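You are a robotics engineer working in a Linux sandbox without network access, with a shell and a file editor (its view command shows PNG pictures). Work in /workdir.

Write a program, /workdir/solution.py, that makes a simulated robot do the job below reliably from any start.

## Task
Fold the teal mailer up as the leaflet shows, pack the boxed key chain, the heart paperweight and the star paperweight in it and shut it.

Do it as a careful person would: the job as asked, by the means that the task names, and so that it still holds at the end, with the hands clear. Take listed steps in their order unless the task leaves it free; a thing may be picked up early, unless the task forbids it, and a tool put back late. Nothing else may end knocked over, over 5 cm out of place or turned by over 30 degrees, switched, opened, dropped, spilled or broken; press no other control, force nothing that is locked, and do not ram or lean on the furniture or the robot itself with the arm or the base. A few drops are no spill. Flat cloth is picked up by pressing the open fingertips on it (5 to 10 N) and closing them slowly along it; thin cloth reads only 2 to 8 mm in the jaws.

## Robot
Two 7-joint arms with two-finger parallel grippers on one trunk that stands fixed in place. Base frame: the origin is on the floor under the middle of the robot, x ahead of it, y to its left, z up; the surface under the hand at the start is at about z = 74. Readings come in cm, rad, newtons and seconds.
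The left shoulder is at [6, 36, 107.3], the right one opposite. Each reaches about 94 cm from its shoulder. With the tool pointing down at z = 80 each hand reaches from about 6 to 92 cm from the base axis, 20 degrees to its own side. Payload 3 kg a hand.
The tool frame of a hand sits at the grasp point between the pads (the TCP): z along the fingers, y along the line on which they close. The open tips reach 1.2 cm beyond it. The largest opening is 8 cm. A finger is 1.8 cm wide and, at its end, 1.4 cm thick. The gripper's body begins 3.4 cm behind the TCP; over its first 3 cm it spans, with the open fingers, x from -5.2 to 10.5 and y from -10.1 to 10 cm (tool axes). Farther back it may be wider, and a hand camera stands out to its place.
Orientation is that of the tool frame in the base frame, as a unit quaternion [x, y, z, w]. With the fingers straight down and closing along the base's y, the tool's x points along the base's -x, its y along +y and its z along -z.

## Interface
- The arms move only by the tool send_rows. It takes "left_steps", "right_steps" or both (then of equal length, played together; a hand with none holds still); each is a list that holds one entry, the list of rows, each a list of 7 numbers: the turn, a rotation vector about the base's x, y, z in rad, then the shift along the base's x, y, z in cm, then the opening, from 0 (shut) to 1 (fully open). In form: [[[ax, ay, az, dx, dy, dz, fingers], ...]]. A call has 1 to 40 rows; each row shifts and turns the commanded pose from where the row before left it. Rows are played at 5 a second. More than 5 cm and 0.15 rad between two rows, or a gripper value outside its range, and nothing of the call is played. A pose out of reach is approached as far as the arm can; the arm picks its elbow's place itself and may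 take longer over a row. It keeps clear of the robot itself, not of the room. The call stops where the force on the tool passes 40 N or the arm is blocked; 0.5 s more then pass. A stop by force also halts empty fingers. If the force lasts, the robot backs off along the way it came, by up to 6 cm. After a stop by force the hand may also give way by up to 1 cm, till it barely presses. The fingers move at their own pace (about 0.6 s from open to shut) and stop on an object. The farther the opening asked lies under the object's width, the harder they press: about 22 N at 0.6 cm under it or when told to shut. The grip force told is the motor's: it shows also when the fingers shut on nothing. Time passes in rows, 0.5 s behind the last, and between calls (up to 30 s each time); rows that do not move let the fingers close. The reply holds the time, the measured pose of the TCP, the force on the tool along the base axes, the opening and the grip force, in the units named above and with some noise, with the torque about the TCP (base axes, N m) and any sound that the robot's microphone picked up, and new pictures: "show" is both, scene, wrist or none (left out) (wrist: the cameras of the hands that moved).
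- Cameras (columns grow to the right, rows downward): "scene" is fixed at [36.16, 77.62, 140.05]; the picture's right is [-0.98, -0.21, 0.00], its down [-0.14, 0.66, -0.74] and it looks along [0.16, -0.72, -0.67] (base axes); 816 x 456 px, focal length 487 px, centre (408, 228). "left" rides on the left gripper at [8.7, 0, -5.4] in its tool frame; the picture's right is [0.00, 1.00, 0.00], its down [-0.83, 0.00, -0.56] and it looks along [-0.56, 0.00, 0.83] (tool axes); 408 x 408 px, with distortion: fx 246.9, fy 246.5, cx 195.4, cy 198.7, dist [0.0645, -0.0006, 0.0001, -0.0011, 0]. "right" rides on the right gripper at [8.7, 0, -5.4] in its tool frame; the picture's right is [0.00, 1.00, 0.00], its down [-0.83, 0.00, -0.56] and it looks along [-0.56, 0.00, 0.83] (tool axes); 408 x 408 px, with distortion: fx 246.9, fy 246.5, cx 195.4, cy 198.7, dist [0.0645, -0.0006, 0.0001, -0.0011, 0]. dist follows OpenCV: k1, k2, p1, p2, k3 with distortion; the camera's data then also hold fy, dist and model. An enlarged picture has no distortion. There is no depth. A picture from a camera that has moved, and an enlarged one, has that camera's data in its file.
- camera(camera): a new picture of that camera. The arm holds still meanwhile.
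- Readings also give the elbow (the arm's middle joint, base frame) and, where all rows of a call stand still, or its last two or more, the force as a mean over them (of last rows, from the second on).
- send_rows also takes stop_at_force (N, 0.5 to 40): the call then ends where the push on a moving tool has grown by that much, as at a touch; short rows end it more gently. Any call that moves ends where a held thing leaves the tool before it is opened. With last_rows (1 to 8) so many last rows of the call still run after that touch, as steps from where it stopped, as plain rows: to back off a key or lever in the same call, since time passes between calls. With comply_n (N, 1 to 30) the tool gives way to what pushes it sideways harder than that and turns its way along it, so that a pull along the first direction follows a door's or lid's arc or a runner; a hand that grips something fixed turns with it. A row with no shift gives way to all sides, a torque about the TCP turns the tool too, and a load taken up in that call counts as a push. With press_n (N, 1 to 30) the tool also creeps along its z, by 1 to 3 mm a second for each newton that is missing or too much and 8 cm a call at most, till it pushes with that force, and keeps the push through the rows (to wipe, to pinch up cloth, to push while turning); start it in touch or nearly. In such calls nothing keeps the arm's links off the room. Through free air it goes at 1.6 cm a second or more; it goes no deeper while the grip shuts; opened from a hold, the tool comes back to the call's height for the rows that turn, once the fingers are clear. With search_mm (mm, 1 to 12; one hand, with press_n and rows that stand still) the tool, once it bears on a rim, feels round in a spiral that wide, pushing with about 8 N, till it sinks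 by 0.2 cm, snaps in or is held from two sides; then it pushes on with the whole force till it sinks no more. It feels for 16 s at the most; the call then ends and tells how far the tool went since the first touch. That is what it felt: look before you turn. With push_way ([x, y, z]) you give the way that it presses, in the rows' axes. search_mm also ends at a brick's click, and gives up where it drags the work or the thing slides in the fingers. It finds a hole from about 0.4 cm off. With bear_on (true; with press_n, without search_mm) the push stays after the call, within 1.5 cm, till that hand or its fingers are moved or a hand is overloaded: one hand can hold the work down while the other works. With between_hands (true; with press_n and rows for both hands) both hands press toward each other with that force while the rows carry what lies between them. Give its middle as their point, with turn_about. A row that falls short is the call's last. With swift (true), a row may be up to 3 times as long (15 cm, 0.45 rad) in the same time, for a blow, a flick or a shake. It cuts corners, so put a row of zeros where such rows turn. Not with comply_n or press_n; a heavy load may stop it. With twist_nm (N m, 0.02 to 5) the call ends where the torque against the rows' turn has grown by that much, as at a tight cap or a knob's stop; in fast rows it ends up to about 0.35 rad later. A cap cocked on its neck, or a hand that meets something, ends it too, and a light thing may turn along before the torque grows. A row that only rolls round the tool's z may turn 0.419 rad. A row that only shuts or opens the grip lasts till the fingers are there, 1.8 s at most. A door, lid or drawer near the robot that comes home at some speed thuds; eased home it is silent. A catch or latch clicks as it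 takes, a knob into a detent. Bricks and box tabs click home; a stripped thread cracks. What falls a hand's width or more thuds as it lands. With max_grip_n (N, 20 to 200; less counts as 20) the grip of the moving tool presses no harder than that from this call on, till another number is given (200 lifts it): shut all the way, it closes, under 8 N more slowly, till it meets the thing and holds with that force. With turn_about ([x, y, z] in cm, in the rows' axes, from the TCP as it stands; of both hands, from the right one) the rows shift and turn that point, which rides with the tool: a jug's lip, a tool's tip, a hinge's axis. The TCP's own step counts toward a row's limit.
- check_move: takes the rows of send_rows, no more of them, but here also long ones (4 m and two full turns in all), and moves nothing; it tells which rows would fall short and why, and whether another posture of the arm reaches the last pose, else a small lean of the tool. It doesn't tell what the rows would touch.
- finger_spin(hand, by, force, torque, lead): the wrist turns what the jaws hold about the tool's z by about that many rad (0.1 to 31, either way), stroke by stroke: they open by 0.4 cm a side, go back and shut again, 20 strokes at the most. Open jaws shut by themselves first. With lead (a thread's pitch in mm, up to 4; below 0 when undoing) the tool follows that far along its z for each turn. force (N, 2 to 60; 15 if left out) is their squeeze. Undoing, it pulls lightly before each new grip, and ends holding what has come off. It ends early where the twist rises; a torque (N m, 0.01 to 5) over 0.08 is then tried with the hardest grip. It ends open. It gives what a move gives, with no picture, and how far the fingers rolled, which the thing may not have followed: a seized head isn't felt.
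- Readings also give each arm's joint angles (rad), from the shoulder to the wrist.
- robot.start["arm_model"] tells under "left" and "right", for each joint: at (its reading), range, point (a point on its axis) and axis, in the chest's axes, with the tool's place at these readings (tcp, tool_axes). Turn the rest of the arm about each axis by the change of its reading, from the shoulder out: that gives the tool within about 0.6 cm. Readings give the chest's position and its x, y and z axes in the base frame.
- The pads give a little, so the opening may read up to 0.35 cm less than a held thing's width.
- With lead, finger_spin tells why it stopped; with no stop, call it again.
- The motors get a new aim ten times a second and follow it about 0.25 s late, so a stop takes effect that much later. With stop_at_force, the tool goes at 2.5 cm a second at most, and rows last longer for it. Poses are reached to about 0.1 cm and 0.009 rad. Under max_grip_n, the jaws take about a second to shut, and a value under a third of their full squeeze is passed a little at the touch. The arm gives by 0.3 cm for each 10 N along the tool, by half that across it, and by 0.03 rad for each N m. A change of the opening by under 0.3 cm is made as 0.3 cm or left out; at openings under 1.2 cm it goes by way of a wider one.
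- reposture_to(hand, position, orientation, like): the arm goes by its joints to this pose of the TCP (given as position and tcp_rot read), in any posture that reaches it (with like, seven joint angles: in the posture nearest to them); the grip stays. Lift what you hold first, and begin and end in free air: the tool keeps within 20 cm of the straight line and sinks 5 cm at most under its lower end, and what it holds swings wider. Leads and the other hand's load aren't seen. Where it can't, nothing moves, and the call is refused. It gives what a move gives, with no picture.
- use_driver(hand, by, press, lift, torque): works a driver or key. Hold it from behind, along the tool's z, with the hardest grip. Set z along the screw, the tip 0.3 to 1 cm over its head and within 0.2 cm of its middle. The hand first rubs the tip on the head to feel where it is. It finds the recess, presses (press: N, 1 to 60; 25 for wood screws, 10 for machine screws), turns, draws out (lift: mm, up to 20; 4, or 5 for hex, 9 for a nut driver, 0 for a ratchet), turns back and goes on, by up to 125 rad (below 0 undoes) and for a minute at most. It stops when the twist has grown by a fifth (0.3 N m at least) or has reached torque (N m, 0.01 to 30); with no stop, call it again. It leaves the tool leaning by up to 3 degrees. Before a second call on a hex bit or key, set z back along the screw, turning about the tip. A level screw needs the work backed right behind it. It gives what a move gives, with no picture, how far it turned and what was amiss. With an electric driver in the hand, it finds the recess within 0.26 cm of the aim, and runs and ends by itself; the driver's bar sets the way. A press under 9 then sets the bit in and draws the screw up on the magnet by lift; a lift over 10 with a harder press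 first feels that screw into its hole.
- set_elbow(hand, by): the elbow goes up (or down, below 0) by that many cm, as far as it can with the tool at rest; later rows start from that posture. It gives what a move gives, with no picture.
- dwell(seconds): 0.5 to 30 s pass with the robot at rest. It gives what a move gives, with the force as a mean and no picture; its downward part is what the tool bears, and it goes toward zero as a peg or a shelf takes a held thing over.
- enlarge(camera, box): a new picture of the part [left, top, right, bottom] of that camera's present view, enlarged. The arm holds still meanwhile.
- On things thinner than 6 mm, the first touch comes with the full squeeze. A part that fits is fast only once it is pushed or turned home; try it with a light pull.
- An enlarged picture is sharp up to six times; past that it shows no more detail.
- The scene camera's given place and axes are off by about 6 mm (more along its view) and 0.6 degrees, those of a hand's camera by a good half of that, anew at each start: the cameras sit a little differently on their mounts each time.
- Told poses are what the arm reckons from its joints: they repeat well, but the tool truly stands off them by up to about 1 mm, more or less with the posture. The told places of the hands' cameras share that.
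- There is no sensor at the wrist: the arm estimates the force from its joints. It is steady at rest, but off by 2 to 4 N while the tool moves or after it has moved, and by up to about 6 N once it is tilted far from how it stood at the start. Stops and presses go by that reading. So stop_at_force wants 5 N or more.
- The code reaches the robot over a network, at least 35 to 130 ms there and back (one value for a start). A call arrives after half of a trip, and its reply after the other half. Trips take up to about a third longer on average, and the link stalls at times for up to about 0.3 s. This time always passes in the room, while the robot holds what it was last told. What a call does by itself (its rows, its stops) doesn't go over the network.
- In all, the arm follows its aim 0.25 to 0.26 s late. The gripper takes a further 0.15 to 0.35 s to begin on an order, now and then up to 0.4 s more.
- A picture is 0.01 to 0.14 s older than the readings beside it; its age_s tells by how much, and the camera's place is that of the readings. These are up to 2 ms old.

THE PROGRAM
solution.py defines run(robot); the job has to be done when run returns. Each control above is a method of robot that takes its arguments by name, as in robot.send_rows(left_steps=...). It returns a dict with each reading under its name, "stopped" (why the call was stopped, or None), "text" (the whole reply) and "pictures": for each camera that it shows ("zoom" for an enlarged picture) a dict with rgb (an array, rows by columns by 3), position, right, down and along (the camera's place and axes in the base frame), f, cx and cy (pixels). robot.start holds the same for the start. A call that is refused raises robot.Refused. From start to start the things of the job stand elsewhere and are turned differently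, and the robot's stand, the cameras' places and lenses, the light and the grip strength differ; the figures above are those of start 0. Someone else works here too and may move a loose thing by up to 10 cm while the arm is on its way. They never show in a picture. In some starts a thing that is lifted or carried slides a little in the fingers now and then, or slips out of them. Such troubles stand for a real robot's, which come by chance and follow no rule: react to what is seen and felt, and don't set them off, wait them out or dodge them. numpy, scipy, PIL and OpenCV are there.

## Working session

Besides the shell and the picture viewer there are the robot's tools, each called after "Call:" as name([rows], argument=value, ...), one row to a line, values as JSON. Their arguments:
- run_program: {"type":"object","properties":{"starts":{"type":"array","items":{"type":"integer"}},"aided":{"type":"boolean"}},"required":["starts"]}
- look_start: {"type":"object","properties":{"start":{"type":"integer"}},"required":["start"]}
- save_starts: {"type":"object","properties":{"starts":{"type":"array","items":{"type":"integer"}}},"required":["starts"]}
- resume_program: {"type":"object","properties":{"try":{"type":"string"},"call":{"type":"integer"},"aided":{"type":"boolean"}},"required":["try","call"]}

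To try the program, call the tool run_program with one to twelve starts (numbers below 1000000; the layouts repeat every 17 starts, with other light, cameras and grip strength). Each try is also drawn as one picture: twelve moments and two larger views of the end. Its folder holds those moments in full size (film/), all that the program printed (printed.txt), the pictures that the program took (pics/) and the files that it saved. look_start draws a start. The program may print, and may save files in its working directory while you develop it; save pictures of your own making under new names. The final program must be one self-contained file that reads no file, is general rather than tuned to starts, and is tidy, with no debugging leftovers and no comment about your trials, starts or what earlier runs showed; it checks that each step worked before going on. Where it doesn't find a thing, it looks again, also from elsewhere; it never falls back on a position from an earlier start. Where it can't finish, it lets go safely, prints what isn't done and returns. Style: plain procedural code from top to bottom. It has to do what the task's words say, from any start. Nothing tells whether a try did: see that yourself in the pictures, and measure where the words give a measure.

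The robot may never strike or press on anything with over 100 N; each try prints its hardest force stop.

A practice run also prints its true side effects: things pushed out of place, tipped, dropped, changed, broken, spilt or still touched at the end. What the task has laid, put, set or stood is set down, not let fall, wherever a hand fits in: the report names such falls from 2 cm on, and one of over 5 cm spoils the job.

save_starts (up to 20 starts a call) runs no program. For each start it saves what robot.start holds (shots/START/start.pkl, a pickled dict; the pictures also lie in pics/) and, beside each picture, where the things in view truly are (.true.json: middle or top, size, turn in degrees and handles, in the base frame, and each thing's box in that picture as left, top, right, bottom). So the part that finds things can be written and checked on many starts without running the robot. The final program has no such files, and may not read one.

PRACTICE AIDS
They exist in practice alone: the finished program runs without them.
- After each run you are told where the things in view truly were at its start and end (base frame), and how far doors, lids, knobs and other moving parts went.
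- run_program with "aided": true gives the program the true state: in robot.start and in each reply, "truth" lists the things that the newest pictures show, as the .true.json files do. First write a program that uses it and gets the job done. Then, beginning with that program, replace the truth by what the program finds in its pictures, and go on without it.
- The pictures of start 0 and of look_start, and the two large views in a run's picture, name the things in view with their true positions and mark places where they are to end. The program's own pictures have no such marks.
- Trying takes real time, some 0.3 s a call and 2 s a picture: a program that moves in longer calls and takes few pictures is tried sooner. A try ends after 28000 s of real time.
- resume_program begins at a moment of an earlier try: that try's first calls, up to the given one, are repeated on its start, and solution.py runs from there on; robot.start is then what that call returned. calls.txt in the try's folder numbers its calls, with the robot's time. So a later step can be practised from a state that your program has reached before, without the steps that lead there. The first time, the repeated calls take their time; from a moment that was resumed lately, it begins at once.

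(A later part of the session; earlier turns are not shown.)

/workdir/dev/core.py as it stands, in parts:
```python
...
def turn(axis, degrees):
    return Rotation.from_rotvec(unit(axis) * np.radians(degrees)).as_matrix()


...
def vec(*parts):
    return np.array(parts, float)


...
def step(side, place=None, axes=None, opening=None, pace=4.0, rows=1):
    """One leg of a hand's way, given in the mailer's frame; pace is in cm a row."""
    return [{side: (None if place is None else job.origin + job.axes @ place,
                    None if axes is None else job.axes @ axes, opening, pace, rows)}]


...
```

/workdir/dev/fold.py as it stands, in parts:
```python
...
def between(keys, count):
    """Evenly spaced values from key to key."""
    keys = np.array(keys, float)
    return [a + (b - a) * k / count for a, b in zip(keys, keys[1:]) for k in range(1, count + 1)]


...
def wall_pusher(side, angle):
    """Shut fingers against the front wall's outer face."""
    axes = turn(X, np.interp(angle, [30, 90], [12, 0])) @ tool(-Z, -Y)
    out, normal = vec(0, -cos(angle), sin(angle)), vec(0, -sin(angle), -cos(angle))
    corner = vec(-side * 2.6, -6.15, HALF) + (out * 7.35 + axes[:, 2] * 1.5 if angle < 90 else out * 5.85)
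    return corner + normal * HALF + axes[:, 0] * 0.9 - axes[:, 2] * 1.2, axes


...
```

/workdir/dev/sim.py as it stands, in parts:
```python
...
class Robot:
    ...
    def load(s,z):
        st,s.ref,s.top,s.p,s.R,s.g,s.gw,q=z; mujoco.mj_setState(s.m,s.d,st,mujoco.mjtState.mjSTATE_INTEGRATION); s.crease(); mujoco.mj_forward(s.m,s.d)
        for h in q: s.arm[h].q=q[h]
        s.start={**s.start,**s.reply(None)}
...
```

```bash
cd /workdir; cat dev/fold.py; cat dev/m1.py; cat dev/t3.py; cat dev/t4.py
```

```text
def lid_frame(wall, lid):
    """Origin on the lid's crease and the lid's axes: across it, along it and its inner normal."""
    return vec(0, 6.15 + 7.29 * cos(wall), HALF + 7.29 * sin(wall)), turn(X, wall + lid)


def wing_pose(side, wall, lid, wing, reach=5.9):
    """The pinch on a wing's tip."""
    origin, axes = lid_frame(wall, lid)
    out = axes @ vec(side * cos(wing), 0, sin(wing))
    return origin + axes @ vec(side * 8.68, 7.2, 0) + out * reach, tool(-out, axes[:, 1] * job.camera)


def between(keys, count):
    """Evenly spaced values from key to key."""
    keys = np.array(keys, float)
    return [a + (b - a) * k / count for a, b in zip(keys, keys[1:]) for k in range(1, count + 1)]


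def prise_wing(side):
    """Squeeze the wing against a fingertip that stands on the lid, and tilt the hand: the crease takes a set."""
    out, hinge = side * X, vec(side * 8.68, 20.6, HALF)
    gap, axis = 5.77, np.cross(side * X, Z)
    axes = turn(axis, -1.6) @ tool(-Z, Y * job.camera)
    touch = hinge + out * (6.17 - gap / 2) + Z * 1.185
    pressed = touch - Z * 0.65
    move(step(side, touch + Z * 3, axes, gap + 1.4) + step(side, touch + Z * 0.7, pace=1.5) + step(side, touch, pace=0.25, rows=4))
    move(step(side, opening=gap, rows=2))
    move(step(side, pressed, pace=0.3))
    move(step(side, opening=gap - 0.42, rows=2))
    pivot = pressed - turn(axis, -1.6) @ (out * (width(side) / 2 + 1.4) + Z * 1.2)
    legs = []
    for angle in np.linspace(0, 35, 13)[1:]:
        tilt = turn(axis, angle)
        place = pivot + tilt @ (pressed - pivot) - Z * 0.15 * min(1, angle / 10)
        legs += step(side, place, tilt @ axes)
    move(legs + step(side, rows=3) + step(side, place + Z * 0.85, pace=0.3))
    move(step(side, opening=gap + 1.5, rows=3) + step(side, place + Z * 5, pace=1.5))


def hook_wing(side, angle):
    """Slip a finger under the raised wing and pinch it."""
    out = side * X
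    edge = vec(side * 8.68, 20.6, 0) + 6.37 * (out * cos(angle) + Z * sin(angle))
    place, axes = wing_pose(side, 0, 0, 57, 6.07)
    along, under = -axes[:, 2], out * sin(57) - Z * cos(57)
    depth = min(1.5, (edge[2] - 0.2 - 1.4 * cos(57)) / sin(57))
    ready = edge + along * (1.2 - depth) - under * 1.35
    move(step(side, ready + out * 3 + Z * 4, axes, 3) + step(side, ready + out * 1.5, pace=1.5) + step(side, ready, pace=0.8, rows=3))
    move(step(side, ready - under * 0.6, opening=0, rows=4) + step(side, place, pace=0.7) + step(side, *wing_pose(side, 0, 0, 65, 6.07)))


def drag(side, origin, yaw):
    """Turn the blank about its middle until the lid points away from the robot."""
    place, axes = aim_of(side)
    middle, start = job.origin + job.axes @ (9 * Y), np.degrees(np.arctan2(job.axes[1, 0], job.axes[0, 0]))
    goal = origin + turn(Z, yaw) @ (9 * Y)
    legs = []
    for part in np.linspace(0, 1, 3 + int(abs(yaw - start) / 6))[1:]:
        job.axes = turn(Z, start + (yaw - start) * part)
        job.origin = middle + (goal - middle) * part - job.axes @ (9 * Y)
        legs += step(side, place, axes, pace=2.5)
    move(legs)


def wall_pinch(side, angle, reach):
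    out = vec(0, -cos(angle), sin(angle))
    return vec(side * 2.8, -6.15, HALF) + out * reach, tool(-out, -side * X)


def crease_front(side):
    """The hand on the wing lifts the blank, so that the other one can take the front wall and fold it."""
    other = -side
    place, axes = aim_of(side)
    lifted = step(side, place + Z * 2.4, turn(X, -4) @ axes, pace=1)
    _, down = wall_pinch(side, 52, 0)
    along, under = -down[:, 2], vec(0, -sin(52), -cos(52))
    ready = vec(side * 2.8, -13.5, 3.6) - along - under * 1.9
    move(both(lifted, step(other, ready - Y * 3.5 + Z * 5, down, 4)))
    move(step(other, ready - Y * 3, pace=2) + step(other, ready, pace=1) + step(side, place, axes, pace=1)); tell('lowered')
    move(step(other, ready - under * 0.5 + Y * 0.7, opening=0, rows=4) + step(other, *wall_pinch(side, 52, 6.5), pace=0.7)); tell('pinched')
    legs = []
    for angle, in between([[52], [84], [60]], 4):
        legs += step(other, *wall_pinch(side, angle, 6.5))
    place, _ = wall_pinch(side, 58, 6.5)
    move(legs + step(other, opening=4, rows=3) + step(other, place + vec(0, -1, 5))); tell('released')


def wall_pusher(side, angle):
    """Shut fingers against the front wall's outer face."""
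    axes = turn(X, np.interp(angle, [30, 90], [12, 0])) @ tool(-Z, -Y)
    out, normal = vec(0, -cos(angle), sin(angle)), vec(0, -sin(angle), -cos(angle))
    corner = vec(-side * 2.6, -6.15, HALF) + (out * 7.35 + axes[:, 2] * 1.5 if angle < 90 else out * 5.85)
    return corner + normal * HALF + axes[:, 0] * 0.9 - axes[:, 2] * 1.2, axes


def fold_walls(side):
    """Raise the back wall by the wing, and bend both walls well over so that they stay up. The lid is bent back."""
    other = -side

    def way(*keys):
        poses = [wing_pose(side, *key, 6.07) for key in between(keys, 5)]
        return sum((step(side, place - Z * 0.1, axes, pace=1.8) for place, axes in poses), [])

    hold = vec(other * 2.5, -2, 1.49)
    move(step(other, hold + Z * 8, tool(-Z, -Y), 6) + step(other, hold + Z * 1.2, pace=2.5) + step(other, hold - Z * 0.55, pace=0.35)); tell('hold')
    move(way((0, 0, 65), (35, 0, 50), (75, -3, 30))); tell('75')
    move(way((75, -3, 30), (95, -40, 30))); tell('95')
    move(way((95, -40, 30), (115, -72, 30), (138, -105, 30))); tell('138')
    legs = step(other, hold + Z * 0.5, pace=0.35) + step(other, hold + Z * 7, opening=0)
    legs += step(other, vec(other * 2.6, -14.5, 8.5), wall_pusher(side, 30)[1])
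    for angle, in between([[20], [90], [137]], 6):
        legs += step(other, *wall_pusher(side, angle), pace=1.6)
    move(legs + step(other, rows=15)); tell('front')
    legs = []
    for angle, in between([[137], [70]], 5):
        legs += step(other, *wall_pusher(side, angle), pace=2)
    move(legs + step(other, vec(other * 8, -11, 14))); tell('left')
    move(way((138, -105, 30), (112, -80, 20), (86, -55, 0))); tell('86')
    place, axes = aim_of(side)
    move(step(side, opening=3, rows=3) + step(side, place - axes[:, 2] * 4) + step(side, place + vec(side * 9, -4, 8))); tell('free')


def run(robot):
    begin(robot); locate(); job.camera = -1; s = -1
    move(step(s, vec(-12, 20, 12), tool(-Z, -Y))); tell('over')
    for k in range(2):
        locate(); prise_wing(s); tell('prise')
    locate(); hook_wing(s, job.truth['left lid wing']['now']); tell('hook'); locate()
    drag(s, job.origin + job.axes @ (9 * Y) - 9 * X, -90); tell('drag'); locate()
    fold_front(s); fold_back(s)
import sys,time,pickle; sys.path.insert(0,'/workdir/dev')
import sim,numpy as np
def prog(*files):
    g={}; exec(compile(''.join(open(f'/workdir/dev/{f}.py').read() for f in files),'prog','exec'),g); return g
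def keep(r,g,name):
    j=g['job']; pickle.dump((r.args,r.save(),{k:v for k,v in vars(j).items() if k!='robot'}),open(f'/workdir/tmp/{name}.pkl','wb'))
def resume(g,name,**kw):
    args,z,d=pickle.load(open(f'/workdir/tmp/{name}.pkl','rb')); r=new(**{**args,**kw}); r.load(z); vars(g['job']).update(d,robot=r); return r
def new(**kw):
    r=sim.Robot(**kw); r.args=kw; r.film=True; r.view={}; return r
if __name__=='__main__':
    g=prog('core','fold'); globals().update(g); r=new(start=16); begin(r); locate(); job.camera=-1; s=-1
    move(step(s,vec(-12,20,12),tool(-Z,-Y)))
    for k in range(2): locate(); prise_wing(s); tell('prise')
    locate(); hook_wing(s,job.truth['left lid wing']['now']); tell('hook'); locate()
    drag(s,vec(48,17,74),-90); tell('drag'); locate(); keep(r,g,'dragged'); r.frames=[]
    fold_front(s); fold_back(s); keep(r,g,'walls'); r.sheet(cols=4)
from t3 import *
g=prog('core','fold'); globals().update(g); r=resume(g,'dragged',**eval('dict(%s)'%(sys.argv[1] if len(sys.argv)>1 else ''))); s=-1
crease_front(s); fold_walls(s); keep(r,g,'walls'); r.sheet(cols=4)
```

```bash
cd /workdir; cat dev/sim.py
```

```text
"""Own replica of the mailer job (development only)."""
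import numpy as np, mujoco, pickle, cv2, sys
from scipy.spatial.transform import Rotation as Rot
from scipy.spatial import ConvexHull
sys.path.insert(0,'/workdir/dev')
from layouts import truth as layout
T=0.145
def ext(P,z0=-T,z1=T): return [(x,y,z) for x,y in P for z in (z0,z1)]
def rect(x0,x1,y0,y1): return [(x0,y0),(x1,y0),(x1,y1),(x0,y1)]
def panels():
    """name,parent,hinge point,axis,crease length,polygons (flat frame)"""
    P=[('front wall','base',(0,-6.15),(-1,0,0),19.2,[rect(-9.6,-1,-13.5,-6.2),rect(1,9.6,-13.5,-6.2),rect(-1,1,-12.5,-6.2)]),
       ('back wall','base',(0,6.15),(1,0,0),19.2,[rect(-9.6,9.6,6.2,13.4)]),
       ('lid','back wall',(0,13.44),(1,0,0),17.4,[rect(-8.68,8.68,13.5,25.38)]),
       ('tuck flap','lid',(0,25.4),(1,0,0),16.4,[rect(-8.2,8.2,25.45,30.05),rect(-6.2,6.2,30.05,32.05)]+[[(t*8.2,30.05),(t*7.6,31.45),(t*6.2,32.05),(t*6.2,30.05)] for t in (-1,1)])]
    for s,n in ((-1,'left'),(1,'right')):
        m=lambda Q,t=1:[(s*x,t*y) for x,y in Q]; ax=(0,-s,0)
        ear=[[(9.6,13.3),(12.9,13.0),(15.25,11.65),(9.6,11.65)],rect(9.6,15.25,6.9,11.65),[(15.25,6.9),(14.8,6.42),(9.6,6.42),(9.6,6.9)]]
        P+=[(n+' front ear','front wall',(s*9.5,0),ax,6.9,[m(e,-1) for e in ear]),(n+' back ear','back wall',(s*9.5,0),ax,6.9,[m(e) for e in ear]),
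            (n+' lid wing','lid',(s*8.68,0),ax,11,[m([(8.72,13.75),(9.5,13.8),(11,14.5),(12.2,15.3),(13.5,16.7),(15.05,18.8),(8.72,18.8)]),m(rect(8.72,15.05,18.8,22.45)),m([(15.05,22.45),(8.72,24.7),(8.72,22.45)])]),
            (n+' outer wall','base',(s*9.82,0),ax,12.5,[m(rect(9.87,17.12,-6.28,6.28))]),
            (n+' wall top',n+' outer wall',(s*17.15,0),ax,12.2,[m(rect(17.17,17.78,-5.95,5.95))]),
            (n+' inner wall',n+' wall top',(s*17.8,0),ax,11.7,[m([(17.83,-5.85),(24.9,-5.55),(24.9,5.55),(17.83,5.85)]),m(rect(24.9,25.1,2.2,4.25)),m(rect(24.9,25.1,2.2,4.25),-1)])]
    return P
BASE=[rect(-8.95,8.95,-6.1,6.1)]+[[(s*x,y) for x,y in r] for s in (-1,1) for r in (rect(9.45,9.77,-6.1,6.1),rect(8.95,9.45,-1.95,1.95),rect(8.95,9.45,4.5,6.1),rect(8.95,9.45,-6.1,-4.5))]
def box(x0,x1,y0,y1,z0,z1): return ext(rect(x0,x1,y0,y1),z0,z1)
def cyl(r,z0,z1,cx=0,cy=0): return ext([(cx+r*np.cos(a),cy+r*np.sin(a)) for a in np.arange(10)*np.pi/5],z0,z1)
HAND={'palm':box(-2.0,2.0,-10.1,10.1,-3.5,-3.4)+box(-2.6,2.6,-10.2,10.2,-5,-4.5)+box(-3.15,3.15,-10.2,10.2,-8.5,-6.5)+box(-3.15,3.15,-8,8,-10,-9.9),
      'cam':box(6.8,10.5,-2.3,2.3,-8.5,-3.6),'bracket':box(2,8,-1.5,1.5,-9.5,-6.5),'wrist':cyl(4.6,-27,-10)}
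ITEMS={'boxed key chain':(5.2,8,.03),'heart paperweight':(4.6,4.4,.06),'star paperweight':(4.8,4.5,.05)}
class Arm:
    def __init__(s,am,chest):
        s.at=np.array(am['at']); s.rng=np.array(am['range']); s.P=np.array(am['point'])+chest; s.A=np.array(am['axis']); s.A/=np.linalg.norm(s.A,axis=1)[:,None]
        s.tcp=np.array(am['tcp'])+chest; s.R0=Rot.from_matrix(np.array(am['tool_axes']).T).as_matrix()
        s.K=np.array([[[0,-a[2],a[1]],[a[2],0,-a[0]],[-a[1],a[0],0]] for a in s.A]); s.KK=s.K@s.K; s.q=s.at.copy()
    def fk(s,q):
        R=np.eye(3); t=np.zeros(3); P=np.zeros((7,3)); A=np.zeros((7,3)); d=q-s.at
        Q=np.eye(3)+np.sin(d)[:,None,None]*s.K+(1-np.cos(d))[:,None,None]*s.KK
        for i in range(7):
            P[i]=R@s.P[i]+t; A[i]=R@s.A[i]; R=R@Q[i]; t=P[i]-R@s.P[i]
        return R@s.tcp+t,R@s.R0,P,A
    def ik(s,p,R,q,it=12,pull=0.0):
        q=q.copy()
        for k in range(it):
            x,X,P,A=s.fk(q); e=np.r_[(p-x)/100,Rot.from_matrix(R@X.T).as_rotvec()*.3]
            if np.abs(e).max()<2e-4 and (k or not pull): break
            J=np.vstack([np.cross(A,x-P).T/100,A.T*.3]); w=np.ones(7)
            for _ in range(3):
                Jw=J*w; G=Jw.T@np.linalg.inv(Jw@Jw.T+1e-4*np.eye(6)); dq=w*(G@e)
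                if k==0 and pull: z=pull*(s.at-q)*w; dq+=z-w*(G@(J@z))
                dq*=min(1,.3/max(1e-9,np.abs(dq).max())); bad=(q+dq<s.rng[:,0])|(q+dq>s.rng[:,1])
                if not (bad&(w>0)).any(): break
                w[bad]=0
            q=np.clip(q+dq,*s.rng.T)
        x,X,P,A=s.fk(q); return q,np.linalg.norm(p-x),np.linalg.norm(Rot.from_matrix(R@X.T).as_rotvec())
    def balls(s,q):
        x,X,P,A=s.fk(q); z=X[:,2]; B=[]
        seg=lambda a,b,r,n:[B.append([*(a+(b-a)*t),r]) for t in np.linspace(0,1,n)]
        seg(P[0],P[2],7,4); seg(P[3]-A[3]*5,P[3]+A[3]*5,7,2); f=A[4]*np.sign(A[4]@(P[4]-P[3]))
        seg(P[4]-f*28,P[4]-f*10,6,4); seg(P[5]-A[5]*2,P[5]+A[5]*2,5.5,2); seg(x-z*25,x-z*13,5,4)
        for y in (-7,-3.5,0,3.5,7): B.append([*(x+X@[0,y,-6.6]),3.3])
        B.append([*(x+X@[8.5,0,-6]),2.7]); B.append([*(x+X@[0,0,-1]),1.8])
        return np.array(B)
class Robot:
    class Refused(Exception): pass
    def __init__(s,start=16,pose=None,mu=.55,grip=32,items=True,stiff=1.0):
        st=pickle.load(open(f'/workdir/shots/{start%17}/start.pkl','rb')); L=layout(start%17); s.L=L
        s.arm={h:Arm(st['arm_model'][h],np.array(st['chest position'])) for h in ('left','right')}
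        c=pose or (*L['teal mailer']['centre'][:2],L['teal mailer']['yaw']); s.meshes=[]; s.V={}
        def geom(name,V,cls,extra=''):
            V=np.array(V,float); s.V[name]=V; lo,hi=V.min(0),V.max(0)
            if len(V)==8 and np.all(np.isclose(V,lo)|np.isclose(V,hi)):
                return f'<geom name="{name}" class="{cls}" type="box" pos="{f3((lo+hi)/200)}" size="{f3((hi-lo)/200)}" {extra}/>'
            s.meshes.append(f'<mesh name="{name}" vertex="{f3(V.ravel()/100)}"/>'); return f'<geom name="{name}" class="{cls}" type="mesh" mesh="{name}" {extra}/>'
        f3=lambda v:' '.join('%.6g'%x for x in v); s.P=panels()
        def kids(n):
            return ''.join(f'<body name="{a}"><joint name="{a}" pos="{hp[0]/100} {hp[1]/100} 0" axis="{f3(ax)}" armature="2e-5" damping="0.002" solreffriction="0.004 1" solimpfriction="0.99 0.999 0.001" frictionloss="0.01"/>'+''.join(geom(f'{a}#{i}',ext(q),'card') for i,q in enumerate(Q))+kids(a)+'</body>' for a,b,hp,ax,l,Q in s.P if b==n)
        X=f'<body name="base" pos="{c[0]/100} {c[1]/100} {.74+T/100}" euler="0 0 {c[2]}"><freejoint/>'+''.join(geom(f'base#{i}',ext(q),'card') for i,q in enumerate(BASE))+kids('base')+'</body>'
        eq=act=''; s.items=[n for n in ITEMS if n in L] if items else []
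        for n in s.items:
            a,b,m=ITEMS[n]; t=L[n]; X+=f'<body name="{n}" pos="{t["centre"][0]/100} {t["centre"][1]/100} .748" euler="0 0 {t["yaw"]}"><freejoint/>'+geom(n+'#0',box(-a/2,a/2,-b/2,b/2,-.8,.8),'item',f'mass="{m}"')+'</body>'
        for h in s.arm:
            ps=f'pos="{f3(np.array(st[h+"_position"])/100)}" quat="0 0 1 0"'
            X+=f'<body name="{h} aim" mocap="true" {ps}/><body name="{h}" gravcomp="1" {ps}><freejoint/><inertial pos="0 0 0" mass="2" diaginertia=".022 .022 .022"/>'+''.join(geom(f'{h} {k}#0',v,'hand') for k,v in HAND.items())
            for t,k in ((1,'a'),(-1,'b')):
                X+=f'<body name="{h} {k}" gravcomp="1"><inertial pos="0 0 0" mass=".05" diaginertia="1e-5 1e-5 1e-5"/><joint name="{h} {k}" type="slide" axis="0 {t} 0" range="0 .04" armature=".3"/>'+geom(f'{h} tip#{k}',box(-.9,.9,0,1.4*t,-.7,1.2),'hand')+geom(f'{h} shank#{k}',box(-.9,.9,.15*t,1.4*t,-.7,-.69)+box(-1.05,1.05,.15*t,2.6*t,-3.4,-3.39),'hand')+'</body>'
                act+=f'<position name="{h} {k}" joint="{h} {k}" kp="4800" kv="60" forcerange="-{grip} {grip}"/>'
            X+='</body>'; eq+=f'<weld body1="{h} aim" body2="{h}" solref="-750 -36" solimp="0.5 0.5 0.01"/><joint joint1="{h} a" joint2="{h} b" solref="0.004 1" solimp="0.99 0.999 0.001"/>'
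        xml=f'''<mujoco><option timestep="0.002" integrator="implicitfast" cone="elliptic" impratio="20" iterations="30"><flag multiccd="enable"/></option><default><geom friction="{mu} .005 .0001" solref="0.005 1" solimp="0.99 0.999 0.0003"/>
        <default class="card"><geom density="150" contype="1" conaffinity="3"/></default><default class="item"><geom contype="1" conaffinity="3"/></default><default class="hand"><geom contype="2" conaffinity="1" density="0"/></default></default>
        <asset>{''.join(s.meshes)}</asset><worldbody><geom name="table#0" type="plane" size="2 2 .1" pos="0 0 .74" contype="1" conaffinity="3" friction=".48 .005 .0001"/>{X}</worldbody><equality>{eq}</equality><actuator>{act}</actuator></mujoco>'''
        m=s.m=mujoco.MjModel.from_xml_string(xml); d=s.d=mujoco.MjData(m)
        s.N=[p[0] for p in s.P]; s.j=np.array([m.joint(n).id for n in s.N]); s.qa=m.jnt_qposadr[s.j]; s.da=m.jnt_dofadr[s.j]
        s.ks=np.array([p[4] for p in s.P])*1.15e-4*stiff; s.ref=np.zeros(16); s.top=np.zeros(16); s.sg=np.zeros(16)
        s.gn=[m.geom(i).name for i in range(m.ngeom)]; s.ishand=np.array([n.startswith(('left ','right ')) and n.split()[1].split('#')[0] in (*HAND,'tip','shank') for n in s.gn])
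        s.p={h:np.array(st[h+'_position']) for h in s.arm}; s.R={h:Rot.from_quat([0,1,0,0]) for h in s.arm}; s.g={h:8. for h in s.arm}; s.gw=dict(s.g); s.gq={h:[] for h in s.arm}
        for h in s.arm:
            for k in 'ab': d.joint(f'{h} {k}').qpos=.04; d.actuator(f'{h} {k}').ctrl=.04
        s.mid={h:m.body(h+' aim').mocapid[0] for h in s.arm}; s.bid={h:m.body(h).id for h in s.arm}
        s.ai={h:[m.actuator(f'{h} {k}').id for k in 'ab'] for h in s.arm}
        a=np.radians(c[2]); s.leaf=dict(centre=[c[0]-9*np.sin(a)+37.5,c[1]+9*np.cos(a)],yaw=90,size=[50,19,26.5])
        s.hits={}; s.notes={}; s.calls=0; s.frames=[]; s.pull=0.02
        for _ in range(10): s.tick()
        s.start={**st,**s.reply(None)}; s.start['pictures']={}
    def crease(s):
        th=np.degrees(s.d.qpos[s.qa]); s.top=np.maximum(s.top,np.abs(th)); r=s.ref
        tg=.6*np.sign(th)*np.maximum(0,np.abs(th)-14); grow=((tg>r)&(th>14)&(th>r+14))|((tg<r)&(th<-14)&(th<r-14))
        r[grow]+=(tg-r)[grow]*.01/.8
        r[:]=np.where((r>0)&(th<r-31),th+31,r); r[:]=np.where((r<0)&(th>r+31),th-31,r)
        k=s.ks*np.interp(s.top,[24,35,50,70],[3.8,2.6,1.6,1]); m=s.m
        m.jnt_stiffness[s.j]=k*57.3; m.qpos_spring[s.qa]=np.radians(r); m.dof_frictionloss[s.da]=s.ks*np.interp(s.top,[5,30],[2,8])
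    def tick(s):
        s.crease(); d=s.d
        for h in s.arm:
            q=s.gq[h]
            while q and q[0][0]<=d.time: s.g[h]=q.pop(0)[1]
            s.gw[h]+=np.clip((s.g[h] if s.g[h]>0 else -1.5)-s.gw[h],-.13,.13); d.ctrl[s.ai[h]]=s.gw[h]/200
        mujoco.mj_step(s.m,d,5)
    def watch(s):
        d=s.d; f=np.zeros(6)
        for i in range(d.ncon):
            a,b=d.contact.geom[i]
            if s.ishand[a] or s.ishand[b]:
                if s.ishand[b]: a,b=b,a
                mujoco.mj_contactForce(s.m,d,i,f)
                if f[0]>.02: k=(s.gn[a].split('#')[0],s.gn[b].split('#')[0]); s.hits[k]=max(s.hits.get(k,0),f[0])
        B={h:a.balls(a.q) for h,a in s.arm.items()}; l,r=B['left'],B['right']
        s.low('arms',(np.linalg.norm(l[:,None,:3]-r[None,:,:3],axis=2)-l[:,None,3]-r[None,:,3]).min())
        for h,b in B.items():
            s.low(h[0]+' table',(b[:-11,2]-b[:-11,3]).min()-74); a=s.arm[h]; mg=np.minimum(a.q-a.rng[:,0],a.rng[:,1]-a.q); s.low(h[0]+' q%d'%(mg.argmin()+1),mg.min()*10)
            s.low(h[0]+' trunk',(np.hypot(np.maximum(b[6:,0]-8,0),np.maximum(np.abs(b[6:,1])-18,0))-b[6:,3]-6).min())
            if s.leaf:
                t=s.leaf; u=Rot.from_euler('z',-t['yaw'],degrees=True).apply(b[:,:3]-[*t['centre'][:2],74]); w,dp,H=max(t['size'][:2])/2,min(t['size'][:2])/2,t['size'][2]
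                if t['size'][0]<t['size'][1]: u=u[:,[1,0,2]]
                y=np.abs(u[:,1]); n=np.array([H,dp])/np.hypot(H,dp); gap=np.maximum((y-dp)*n[0]+u[:,2]*n[1],u[:,2]-H)
                s.low(h[0]+' leaflet',(np.hypot(np.maximum(np.abs(u[:,0])-w,0),np.maximum(gap,0))-b[:,3]).min())
    def low(s,k,v): s.notes[k]=min(s.notes.get(k,99),v)
    def report(s):
        t=' '.join(f'{a[0].upper()}.{a.split()[1]}>{b.replace("left ","l ").replace("right ","r ")}:{f:.0f}' for (a,b),f in s.hits.items() if 'tip' not in a or 'table' in b)
        t+=' '+' '.join(f'[{k} {v:.1f}]' for k,v in s.notes.items() if v<(1.5 if ' q' in k else 3)); s.hits={}; s.notes={}; return t.strip()
    def force(s,h): return (s.d.xpos[s.bid[h]]-s.d.mocap_pos[s.mid[h]])*3000
    def truth(s):
        d=s.d; out=[]
        for n,b in [('teal mailer','base')]+[(n,n) for n in s.items]:
            R=d.body(b).xmat.reshape(3,3); out.append(dict(name=n,centre=np.round(d.body(b).xpos*100,2).tolist(),yaw=round(float(np.degrees(np.arctan2(R[1,0],R[0,0]))),1),tilt=round(np.degrees(np.arccos(min(1,R[2,2]))))))
        return out+[dict(name='teal mailer '+n,now=round(float(a),1)) for n,a in zip(s.N,np.degrees(d.qpos[s.qa]))]
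    def reply(s,stop):
        d=s.d; r=dict(stopped=stop,text='',time_s=round(d.time,2),truth=s.truth(),pictures={})
        for h,a in s.arm.items():
            b=s.bid[h]; r[h+'_position']=np.round(d.xpos[b]*100,2).tolist(); r[h+'_tcp_rot']=list(d.xquat[b][[1,2,3,0]]); r[h+'_ft_force']=[round(float(x),1) for x in s.force(h)]; r[h+'_moment']=[0,0,0]
            r[h+'_grip_width']=round(float(d.joint(h+' a').qpos[0]+d.joint(h+' b').qpos[0])*100,2); r[h+'_gripper_force']=round(float(abs(d.actuator_force[s.ai[h]].mean())),1); r[h+'_joint angles']=[round(float(x),3) for x in a.q]
        return r
    def aim(s,h,p,R): s.d.mocap_pos[s.mid[h]]=p/100; s.d.mocap_quat[s.mid[h]]=R.as_quat()[[3,0,1,2]]
    def wait(s,t):
        for i in range(int(round(t*100))):
            s.tick()
            if i%20==19: s.watch()
    def send_rows(s,left_steps=None,right_steps=None,show=None,stop_at_force=None,max_grip_n=None,**kw):
        assert not kw,kw
        rows={h:np.array(v[0],float) for h,v in (('left',left_steps),('right',right_steps)) if v}; s.calls+=1; stop=None; n=len(next(iter(rows.values())))
        for v in rows.values():
            if len(v)!=n or n>40 or np.linalg.norm(v[:,:3],axis=1).max()>.15 or np.linalg.norm(v[:,3:6],axis=1).max()>5 or v[:,6].min()<0 or v[:,6].max()>1: raise s.Refused('rows')
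        F0={h:s.force(h) for h in rows}
        for i in range(n):
            W={}
            for h,v in rows.items():
                s.gq[h].append((s.d.time+.02,v[i,6]*8)); t=np.arange(1,21)[:,None]/20; p=s.p[h]+t*v[i,3:6]; R=Rot.from_rotvec(t*v[i,:3])*s.R[h]; W[h]=(p/100,R.as_quat()[:,[3,0,1,2]])
                s.p[h]=p[-1]; s.R[h]=R[-1]; a=s.arm[h]
                if np.abs(v[i,:6]).max()>0:
                    a.q,e,er=a.ik(p[-1],R[-1].as_matrix(),a.q,pull=s.pull)
                    if e>.15 or er>.02: s.low(h[0]+' SHORT',-max(e,er*10))
            for k in range(20):
                for h,(p,q) in W.items(): s.d.mocap_pos[s.mid[h]]=p[k]; s.d.mocap_quat[s.mid[h]]=q[k]
                s.tick()
                if k%5==4 and any(np.linalg.norm(s.force(h))>40+150*np.linalg.norm(rows[h][i,3:6])/20 for h in rows): stop='force 40 N in row %d'%i; break
            s.watch()
            if stop: break
        if stop:
            for h in s.arm:
                b=s.bid[h]; s.p[h]=s.d.xpos[b]*100; s.R[h]=Rot.from_quat(s.d.xquat[b][[1,2,3,0]]); s.aim(h,s.p[h],s.R[h])
        s.wait(.6); return s.reply(stop)
    def dwell(s,seconds): s.wait(seconds); return s.reply(None)
    def camera(s,camera): s.wait(.1); return s.reply(None)
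    def save(s):
        st=np.zeros(mujoco.mj_stateSize(s.m,mujoco.mjtState.mjSTATE_INTEGRATION)); mujoco.mj_getState(s.m,s.d,st,mujoco.mjtState.mjSTATE_INTEGRATION)
        return (st,s.ref.copy(),s.top.copy(),dict(s.p),dict(s.R),dict(s.g),dict(s.gw),{h:a.q.copy() for h,a in s.arm.items()})
    def load(s,z):
        st,s.ref,s.top,s.p,s.R,s.g,s.gw,q=z; mujoco.mj_setState(s.m,s.d,st,mujoco.mjtState.mjSTATE_INTEGRATION); s.crease(); mujoco.mj_forward(s.m,s.d)
        for h in q: s.arm[h].q=q[h]
        s.start={**s.start,**s.reply(None)}
    def draw(s,eye=(-40,-55,50),at=(0,4,6),size=(330,250),f=480,text=''):
        d=s.d; Rb=d.body('base').xmat.reshape(3,3); Z=Rot.from_euler('z',np.arctan2(Rb[1,0],Rb[0,0])).as_matrix(); c=d.body('base').xpos*[100,100,0]+[0,0,74]
        e=c+Z@eye; z=c+Z@at-e; z/=np.linalg.norm(z); x=np.cross(z,[0,0,1]); x/=np.linalg.norm(x); C=np.array([x,np.cross(z,x),z]); w,h=size
        im=np.full((h,w,3),(170,205,225),np.uint8); zb=np.zeros((h,w)); light=np.array([.3,-.5,.8])
        if not hasattr(s,'hull'): s.hull={n:ConvexHull(V).simplices for n,V in s.V.items()}
        for n,V in s.V.items():
            if 'wrist' in n: V=V.copy(); V[:,2]=np.maximum(V[:,2],-13)
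            g=s.m.geom(n); b=g.bodyid[0]; Q=(V@d.xmat[b].reshape(3,3).T+d.xpos[b]*100-e)@C.T; U=Q[:,:2]/Q[:,2:]*f+[w/2,h/2]
            col=np.array((90,90,90) if 'tip' in n or 'cam' in n else (240,200,200) if s.ishand[g.id] and n[0]=='l' else (200,200,250) if s.ishand[g.id] else (60,60,220) if 'ear#' in n else (60,200,220) if 'wing' in n else (200,100,200) if 'paper' in n or 'key' in n else (220,160,60) if 'inner' in n or 'tuck' in n else (150,160,20))
            for t in s.hull[n]:
                lo=np.maximum(U[t].min(0).astype(int),0); hi=np.minimum(U[t].max(0).astype(int)+2,[w,h])
                if (hi<=lo).any() or Q[t,2].min()<1: continue
                N=np.cross(Q[t[1]]-Q[t[0]],Q[t[2]]-Q[t[0]]); nn=np.linalg.norm(N); k=N@Q[t[0]]
                if nn<1e-9 or abs(k)<1e-9: continue
                mk=np.zeros((hi[1]-lo[1],hi[0]-lo[0]),np.uint8); cv2.fillConvexPoly(mk,np.round((U[t]-lo)*8).astype(np.int32),1,8,3)
                iz=np.clip((N[0]*(np.arange(lo[0],hi[0])[None]-w/2)/f+N[1]*(np.arange(lo[1],hi[1])[:,None]-h/2)/f+N[2])/k,1/Q[t,2].max(),1/Q[t,2].min())
                sl=np.s_[lo[1]:hi[1],lo[0]:hi[0]]; ok=(mk>0)&(iz>zb[sl]); zb[sl][ok]=iz[ok]; im[sl][ok]=col*(.45+.55*abs(N@C@Z@light)/nn)
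        cv2.putText(im,text,(3,12),0,.42,(0,0,0)); return im
    def snap(s,text='',**kw): s.frames.append(s.draw(text=text,**kw))
    def sheet(s,fn='/workdir/tmp/a.png',cols=3):
        F=s.frames+[s.frames[0]*0]*(-len(s.frames)%cols); cv2.imwrite(fn,np.vstack([np.hstack(F[i:i+cols]) for i in range(0,len(F),cols)]))
```

```bash
cd /workdir; ls; ls tries 2>/dev/null | tail -5; ls runs 2>/dev/null | tail; cat dev/sheet.py dev/ortho.py dev/layouts.py; ls tmp
```

```text
dev
pics
runs
shots
solution.py
start0
tmp
024_start9
025_start9
026_start9
027_start16
028_start16
029_start16
030_start11
030_start16
031_start11
031_start16
import sys,glob,os
from PIL import Image,ImageDraw
# usage: sheet.py run cols width name...
run=sorted(glob.glob(f'/workdir/runs/{sys.argv[1]}*'))[-1]; cols=int(sys.argv[2]); w=int(sys.argv[3])
fs=[]
for n in sys.argv[4:]:
    g=sorted(glob.glob(f'{run}/pics/{n}*.png')+glob.glob(f'{run}/{n}*.png'))
    fs+=g
ims=[Image.open(f).convert('RGB') for f in fs]
ims=[i.resize((w,int(w*i.size[1]/i.size[0])),Image.LANCZOS) for i in ims]
rows=[ims[i:i+cols] for i in range(0,len(ims),cols)]
Wd=Image.new('RGB',(w*cols,sum(max(i.size[1] for i in r) for r in rows)));y=0;k=0
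for r in rows:
    for j,i in enumerate(r):
        ImageDraw.Draw(i).text((3,3),os.path.basename(fs[k]),fill=(255,0,0));k+=1
        Wd.paste(i,(j*w,y))
    y+=max(i.size[1] for i in r)
Wd.save('/workdir/tmp/a.png');print(len(fs),Wd.size)
import json,numpy as np,cv2
def load(f):
    c=json.load(open(f.replace('.png','.json'))); c['rgb']=cv2.imread(f)[:,:,::-1]
    for k in ('position','right','down','along'): c[k]=np.array(c[k],float)
    return c
def proj(c,P):
    d=P-c['position']; z=d@c['along']; x=d@c['right']/z; y=d@c['down']/z
    if 'dist' in c:
        k1,k2,p1,p2,k3=c['dist']; r=x*x+y*y; s=1+k1*r+k2*r*r+k3*r**3
        x,y=x*s+2*p1*x*y+p2*(r+2*x*x), y*s+p1*(r+2*y*y)+2*p2*x*y
    return np.stack([c['f']*x+c['cx'],c.get('fy',c['f'])*y+c['cy']],-1)
def ortho(c,ctr,yaw,box,res,z):
    xs=np.arange(box[0],box[1],1/res); ys=np.arange(box[3],box[2],-1/res); X,Y=np.meshgrid(xs,ys); a=np.radians(yaw)
    P=np.stack([ctr[0]+X*np.cos(a)-Y*np.sin(a),ctr[1]+X*np.sin(a)+Y*np.cos(a),0*X+z],-1)
    uv=proj(c,P).astype(np.float32)
    return cv2.remap(np.ascontiguousarray(c['rgb']),uv[...,0],uv[...,1],cv2.INTER_CUBIC)
import json,glob,numpy as np,cv2
half=[(0,-13.5),(9.6,-13.5),(12.9,-13),(15.25,-11.65),(15.25,-6.4),(17.15,-6.28),(24.9,-5.55),(24.9,5.55),(17.15,6.28),(15.25,6.4),(15.25,11.65),(12.9,13),(9.5,13.6),(12.2,15.3),(15.05,18.8),(15.05,22.45),(8.7,24.7),(8.2,32.05),(0,32.05)]
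OUT=np.array(half+[(-x,y) for x,y in half[::-1]])
def truth(s):
    T={}
    for f in glob.glob(f'/workdir/shots/{s}/pics/*.true.json'):
        for t in json.load(open(f))['things']: T[t['name']]=t
    return T
if __name__=='__main__':
    ims=[];k=2.0
    for s in range(17):
        T=truth(s); im=np.full((int(85*k),int(120*k),3),255,np.uint8)
        px=lambda P:np.round(np.stack([(60-P[...,1])*k,(100-P[...,0])*k],-1)).astype(np.int32)
        for x in (30,50,70,90): cv2.line(im,tuple(map(int,px(np.array([x,60.])))),tuple(map(int,px(np.array([x,-60.])))),(225,225,225))
        for y in (-40,-20,0,20,40): cv2.line(im,tuple(map(int,px(np.array([15.,y])))),tuple(map(int,px(np.array([100.,y])))),(225,225,225) if y else (170,170,170))
        for n,t in T.items():
            if n.startswith('teal mailer ') or 'centre' not in t or 'size' not in t: continue
            a=np.radians(t.get('yaw',0)); R=np.array([[np.cos(a),-np.sin(a)],[np.sin(a),np.cos(a)]])
            P=OUT if n=='teal mailer' else np.array([(1,1),(1,-1),(-1,-1),(-1,1)])*np.array(t['size'][:2])/2
            cv2.polylines(im,[px(P@R.T+t['centre'][:2])],True,(120,120,0) if n=='teal mailer' else (0,0,255) if 'paperw' in n or 'key' in n else (0,0,0))
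        cv2.putText(im,str(s),(3,14),0,0.5,(0,0,0)); cv2.rectangle(im,(0,0),(im.shape[1]-1,im.shape[0]-1),(0,0,0)); ims.append(im)
        print(s,[(n[:5],t['centre'][:2]) for n,t in T.items() if not n.startswith('teal mailer') and 'centre' in t])
    ims+=[ims[0]*0]*3
    cv2.imwrite('/workdir/tmp/a.png',np.vstack([np.hstack(ims[i:i+5]) for i in range(0,20,5)]))
a.png
dragged.pkl
geo.py
m0.png
m1.png
m2.png
o.py
walls.pkl
```

View /workdir/start0/pics/000_scene.png

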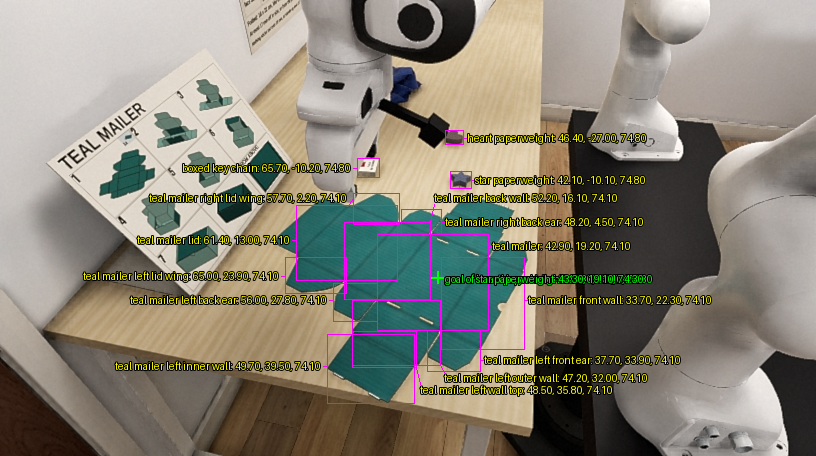

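```bash
cd /workdir/dev; python - <<'E'
s=open('fold.py').read()
s=s.replace("place + Z * 2.4, turn(X, -4)","place + Z * 3.4, turn(X, -5)")
s=s.replace("(112, -80, 20), (86, -55, 0))","(112, -80, 30), (88, -58, 30))")
open('fold.py','w').write(s)
E
time python t4.py
```

```text
 38 lowered: d -0.0,0.1,1.3 0/7 | F2 B4 lid3 | L -1,-0,4 w0.27 R -0,-0,-0 w4.01 R.shank>front wall:0 [r trunk -1.1]
 40 pinched: d -0.0,-0.2,0.6 0/3 | F46 lid-0 | L -0,-6,4 w0.27 R -1,4,0 w0.28 R.shank>front wall:4 [r trunk 2.6]
 43 released: d -0.0,-0.1,0.2 0/0 | F33 B-0 | L 0,-1,3 w0.27 R 0,0,0 w4.00 
 48 hold: d -0.0,-0.1,0.1 0/0 | F31 | L 1,-1,3 w0.27 R 0,0,17 w6.00 
 51 75: d -0.0,-0.0,0.1 -0/0 | B72 lw32 | L -2,1,-2 w0.27 R 0,1,17 w6.00 
 53 95: d -0.0,-0.0,0.1 -0/0 | B88 lid-30 | L -3,4,6 w0.27 R 0,1,16 w6.00 
 55 138: d -0.0,-0.0,0.1 -0/0 | B135 lid-102 lbe-22 lw29 rbe-22 | L -6,4,9 w0.27 R 0,1,16 w6.00 
 64 front: d 0.2,-0.2,0.1 0/0 | F24 lbe-20 rbe-20 | L -2,2,7 w0.27 R 0,0,0 w-0.32 [r trunk 2.7]
 66 left: d 0.2,-0.2,0.1 0/0 |  | L -2,2,7 w0.27 R 0,0,0 w-0.32 
 68 86: d 0.2,-0.2,0.1 0/0 | F25 B85 lid-55 lbe-5 rbe-5 | L 0,0,0 w0.27 R 0,0,0 w-0.32 
 70 free: d 0.2,-0.2,0.1 0/0 | B68 lw32 | L 0,0,0 w3.00 R 0,0,0 w-0.32 
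real	0m10.010s
user	0m9.920s
sys	0m0.112s
```

View /workdir/tmp/a.png

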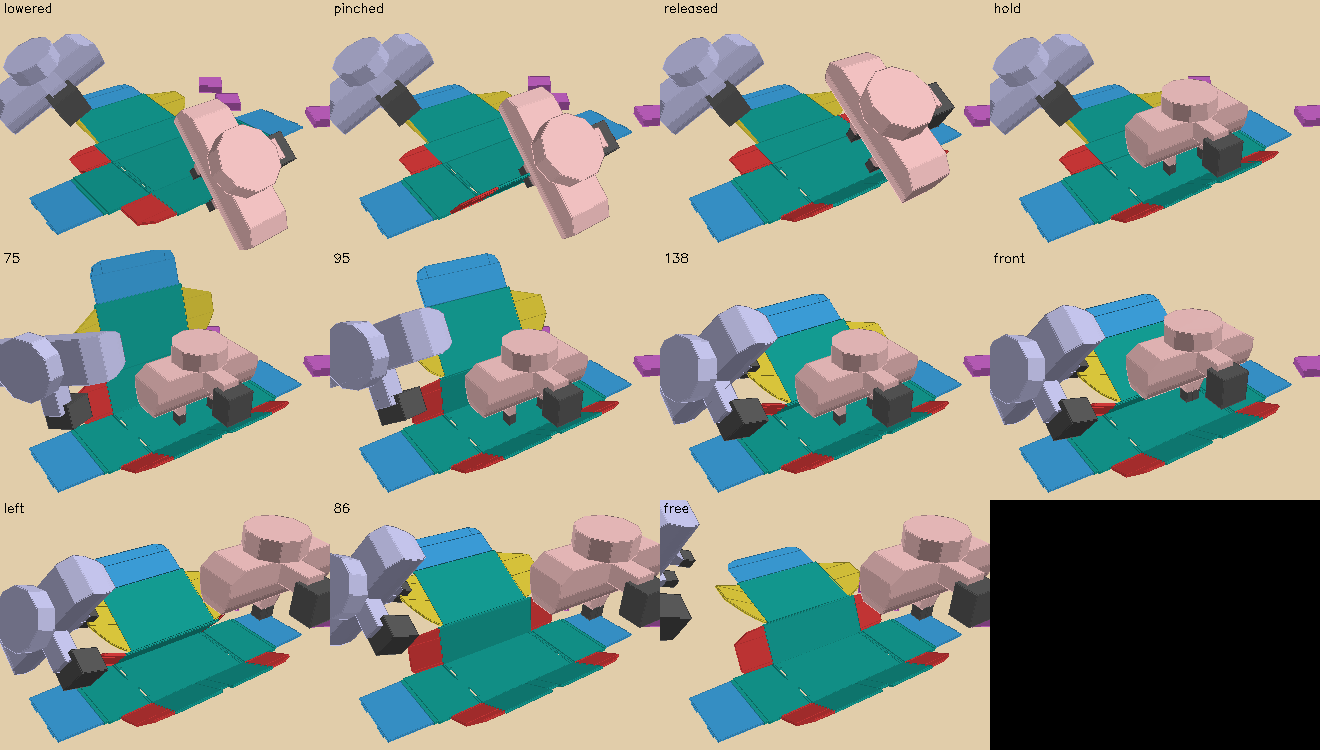

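```bash
cd /workdir/dev
python - <<'E'
s=open('fold.py').read()
s=s.replace("""wall_pusher(side, 30)[1])
""","""wall_pusher(side, 30)[1]) + step(other, *wall_pusher(side, 15), pace=2)
""").replace("vec(other * 2.6, -14.5, 8.5)","vec(other * 2.6, -15, 8.5)").replace("between([[20], [90], [137]], 6)","between([[15], [90], [137]], 6)")
open('fold.py','w').write(s)
import pickle,numpy as np
st=pickle.load(open('../shots/16/start.pkl','rb'))
for h in ('left','right'): print(np.round(st['arm_model'][h]['range'],2).tolist(), st[h+'_joint angles'])
E
time python t4.py | tail -5; grep -n "F[0-9]\|B[0-9]" ../runs/031_start16/printed.txt | cut -c1-220 | tail -22
```

```text
[[-2.86, 2.86], [-1.73, 1.73], [-2.86, 2.86], [0.1, 3.04], [-2.86, 2.86], [-0.58, 3.12], [-3.65, 2.08]] [0.101, 0.079, 0.103, 2.201, -0.01, 0.862, 0.211]
[[-2.86, 2.86], [-1.73, 1.73], [-2.86, 2.86], [0.1, 3.04], [-2.86, 2.86], [-0.58, 3.12], [-3.65, 2.08]] [0.18, -0.031, 0.079, 2.238, 0.003, 0.935, 0.257]
 55 138: d -0.0,-0.0,0.1 -0/0 | B135 lid-102 lbe-22 lw29 rbe-22 | L -6,4,9 w0.27 R 0,1,16 w6.00 
 65 front: d 0.3,0.1,0.1 2/0 | F134 lfe-18 lbe-20 lw28 rfe-18 rbe-20 | L -3,2,7 w0.27 R 1,-4,6 w-0.33 [r trunk 2.4]
 68 left: d 0.3,0.1,0.1 2/0 | F78 lfe-3 rfe-3 | L -2,2,7 w0.27 R 0,0,0 w-0.32 
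 70 86: d 0.4,0.0,0.1 1/0 | B84 lid-54 lbe-5 lw29 rbe-5 | L 0,0,0 w0.27 R 0,0,0 w-0.32 
 72 free: d 0.4,0.0,0.1 1/0 | F76 B68 lw31 | L 0,0,0 w3.00 R 0,0,0 w-0.32 
7: 44 lowered: d 0.0,0.1,1.5 0/7 | B3 lw64 lid4 ro0 | L -0,1,1 w0.23 R 1,-1,-2 w4.01 
8: 46 pinched: d 0.1,-0.2,0.8 0/4 | lid0 F45 | L 1,-4,1 w0.23 R 1,4,-2 w0.25 
9: 49 108: d 0.0,0.2,0.6 0/4 | F104 | L -0,2,0 w0.23 R 0,-4,1 w0.25 
10: 51 released: d 0.0,0.0,0.2 0/0 | B0 F54 | L 0,-0,-0 w0.23 R 1,-0,-0 w4.97 
12: 58 flat: d 0.1,1.3,0.1 2/0 | lid4 lfe-8 F140 | L -0,3,4 w0.23 R 6,-4,8 w0.32 
13: 61 70: d 0.3,1.0,0.2 3/0 | B69 lw35 lid0 lfe-12 F142 | L -5,4,5 w0.27 R 3,-5,4 w0.00 
14: 64 100: d 0.4,1.1,0.1 4/0 | B100 lw38 lid-61 | L -7,4,12 w0.23 R 6,-3,4 w0.00 
15: 67 left: d 1.5,-3.0,0.4 6/1 | B62 lw36 lid-25 lfe-0 F83 | L -0,2,1 w0.23 R -1,-0,-2 w0.00 
16: 70 162: d 2.2,-11.7,2.5 7/22 | B40 lw39 lid32 | L 0,3,4 w0.23 R -0,-1,-1 w0.00 
real	0m11.622s
user	0m11.332s
sys	0m0.157s
```

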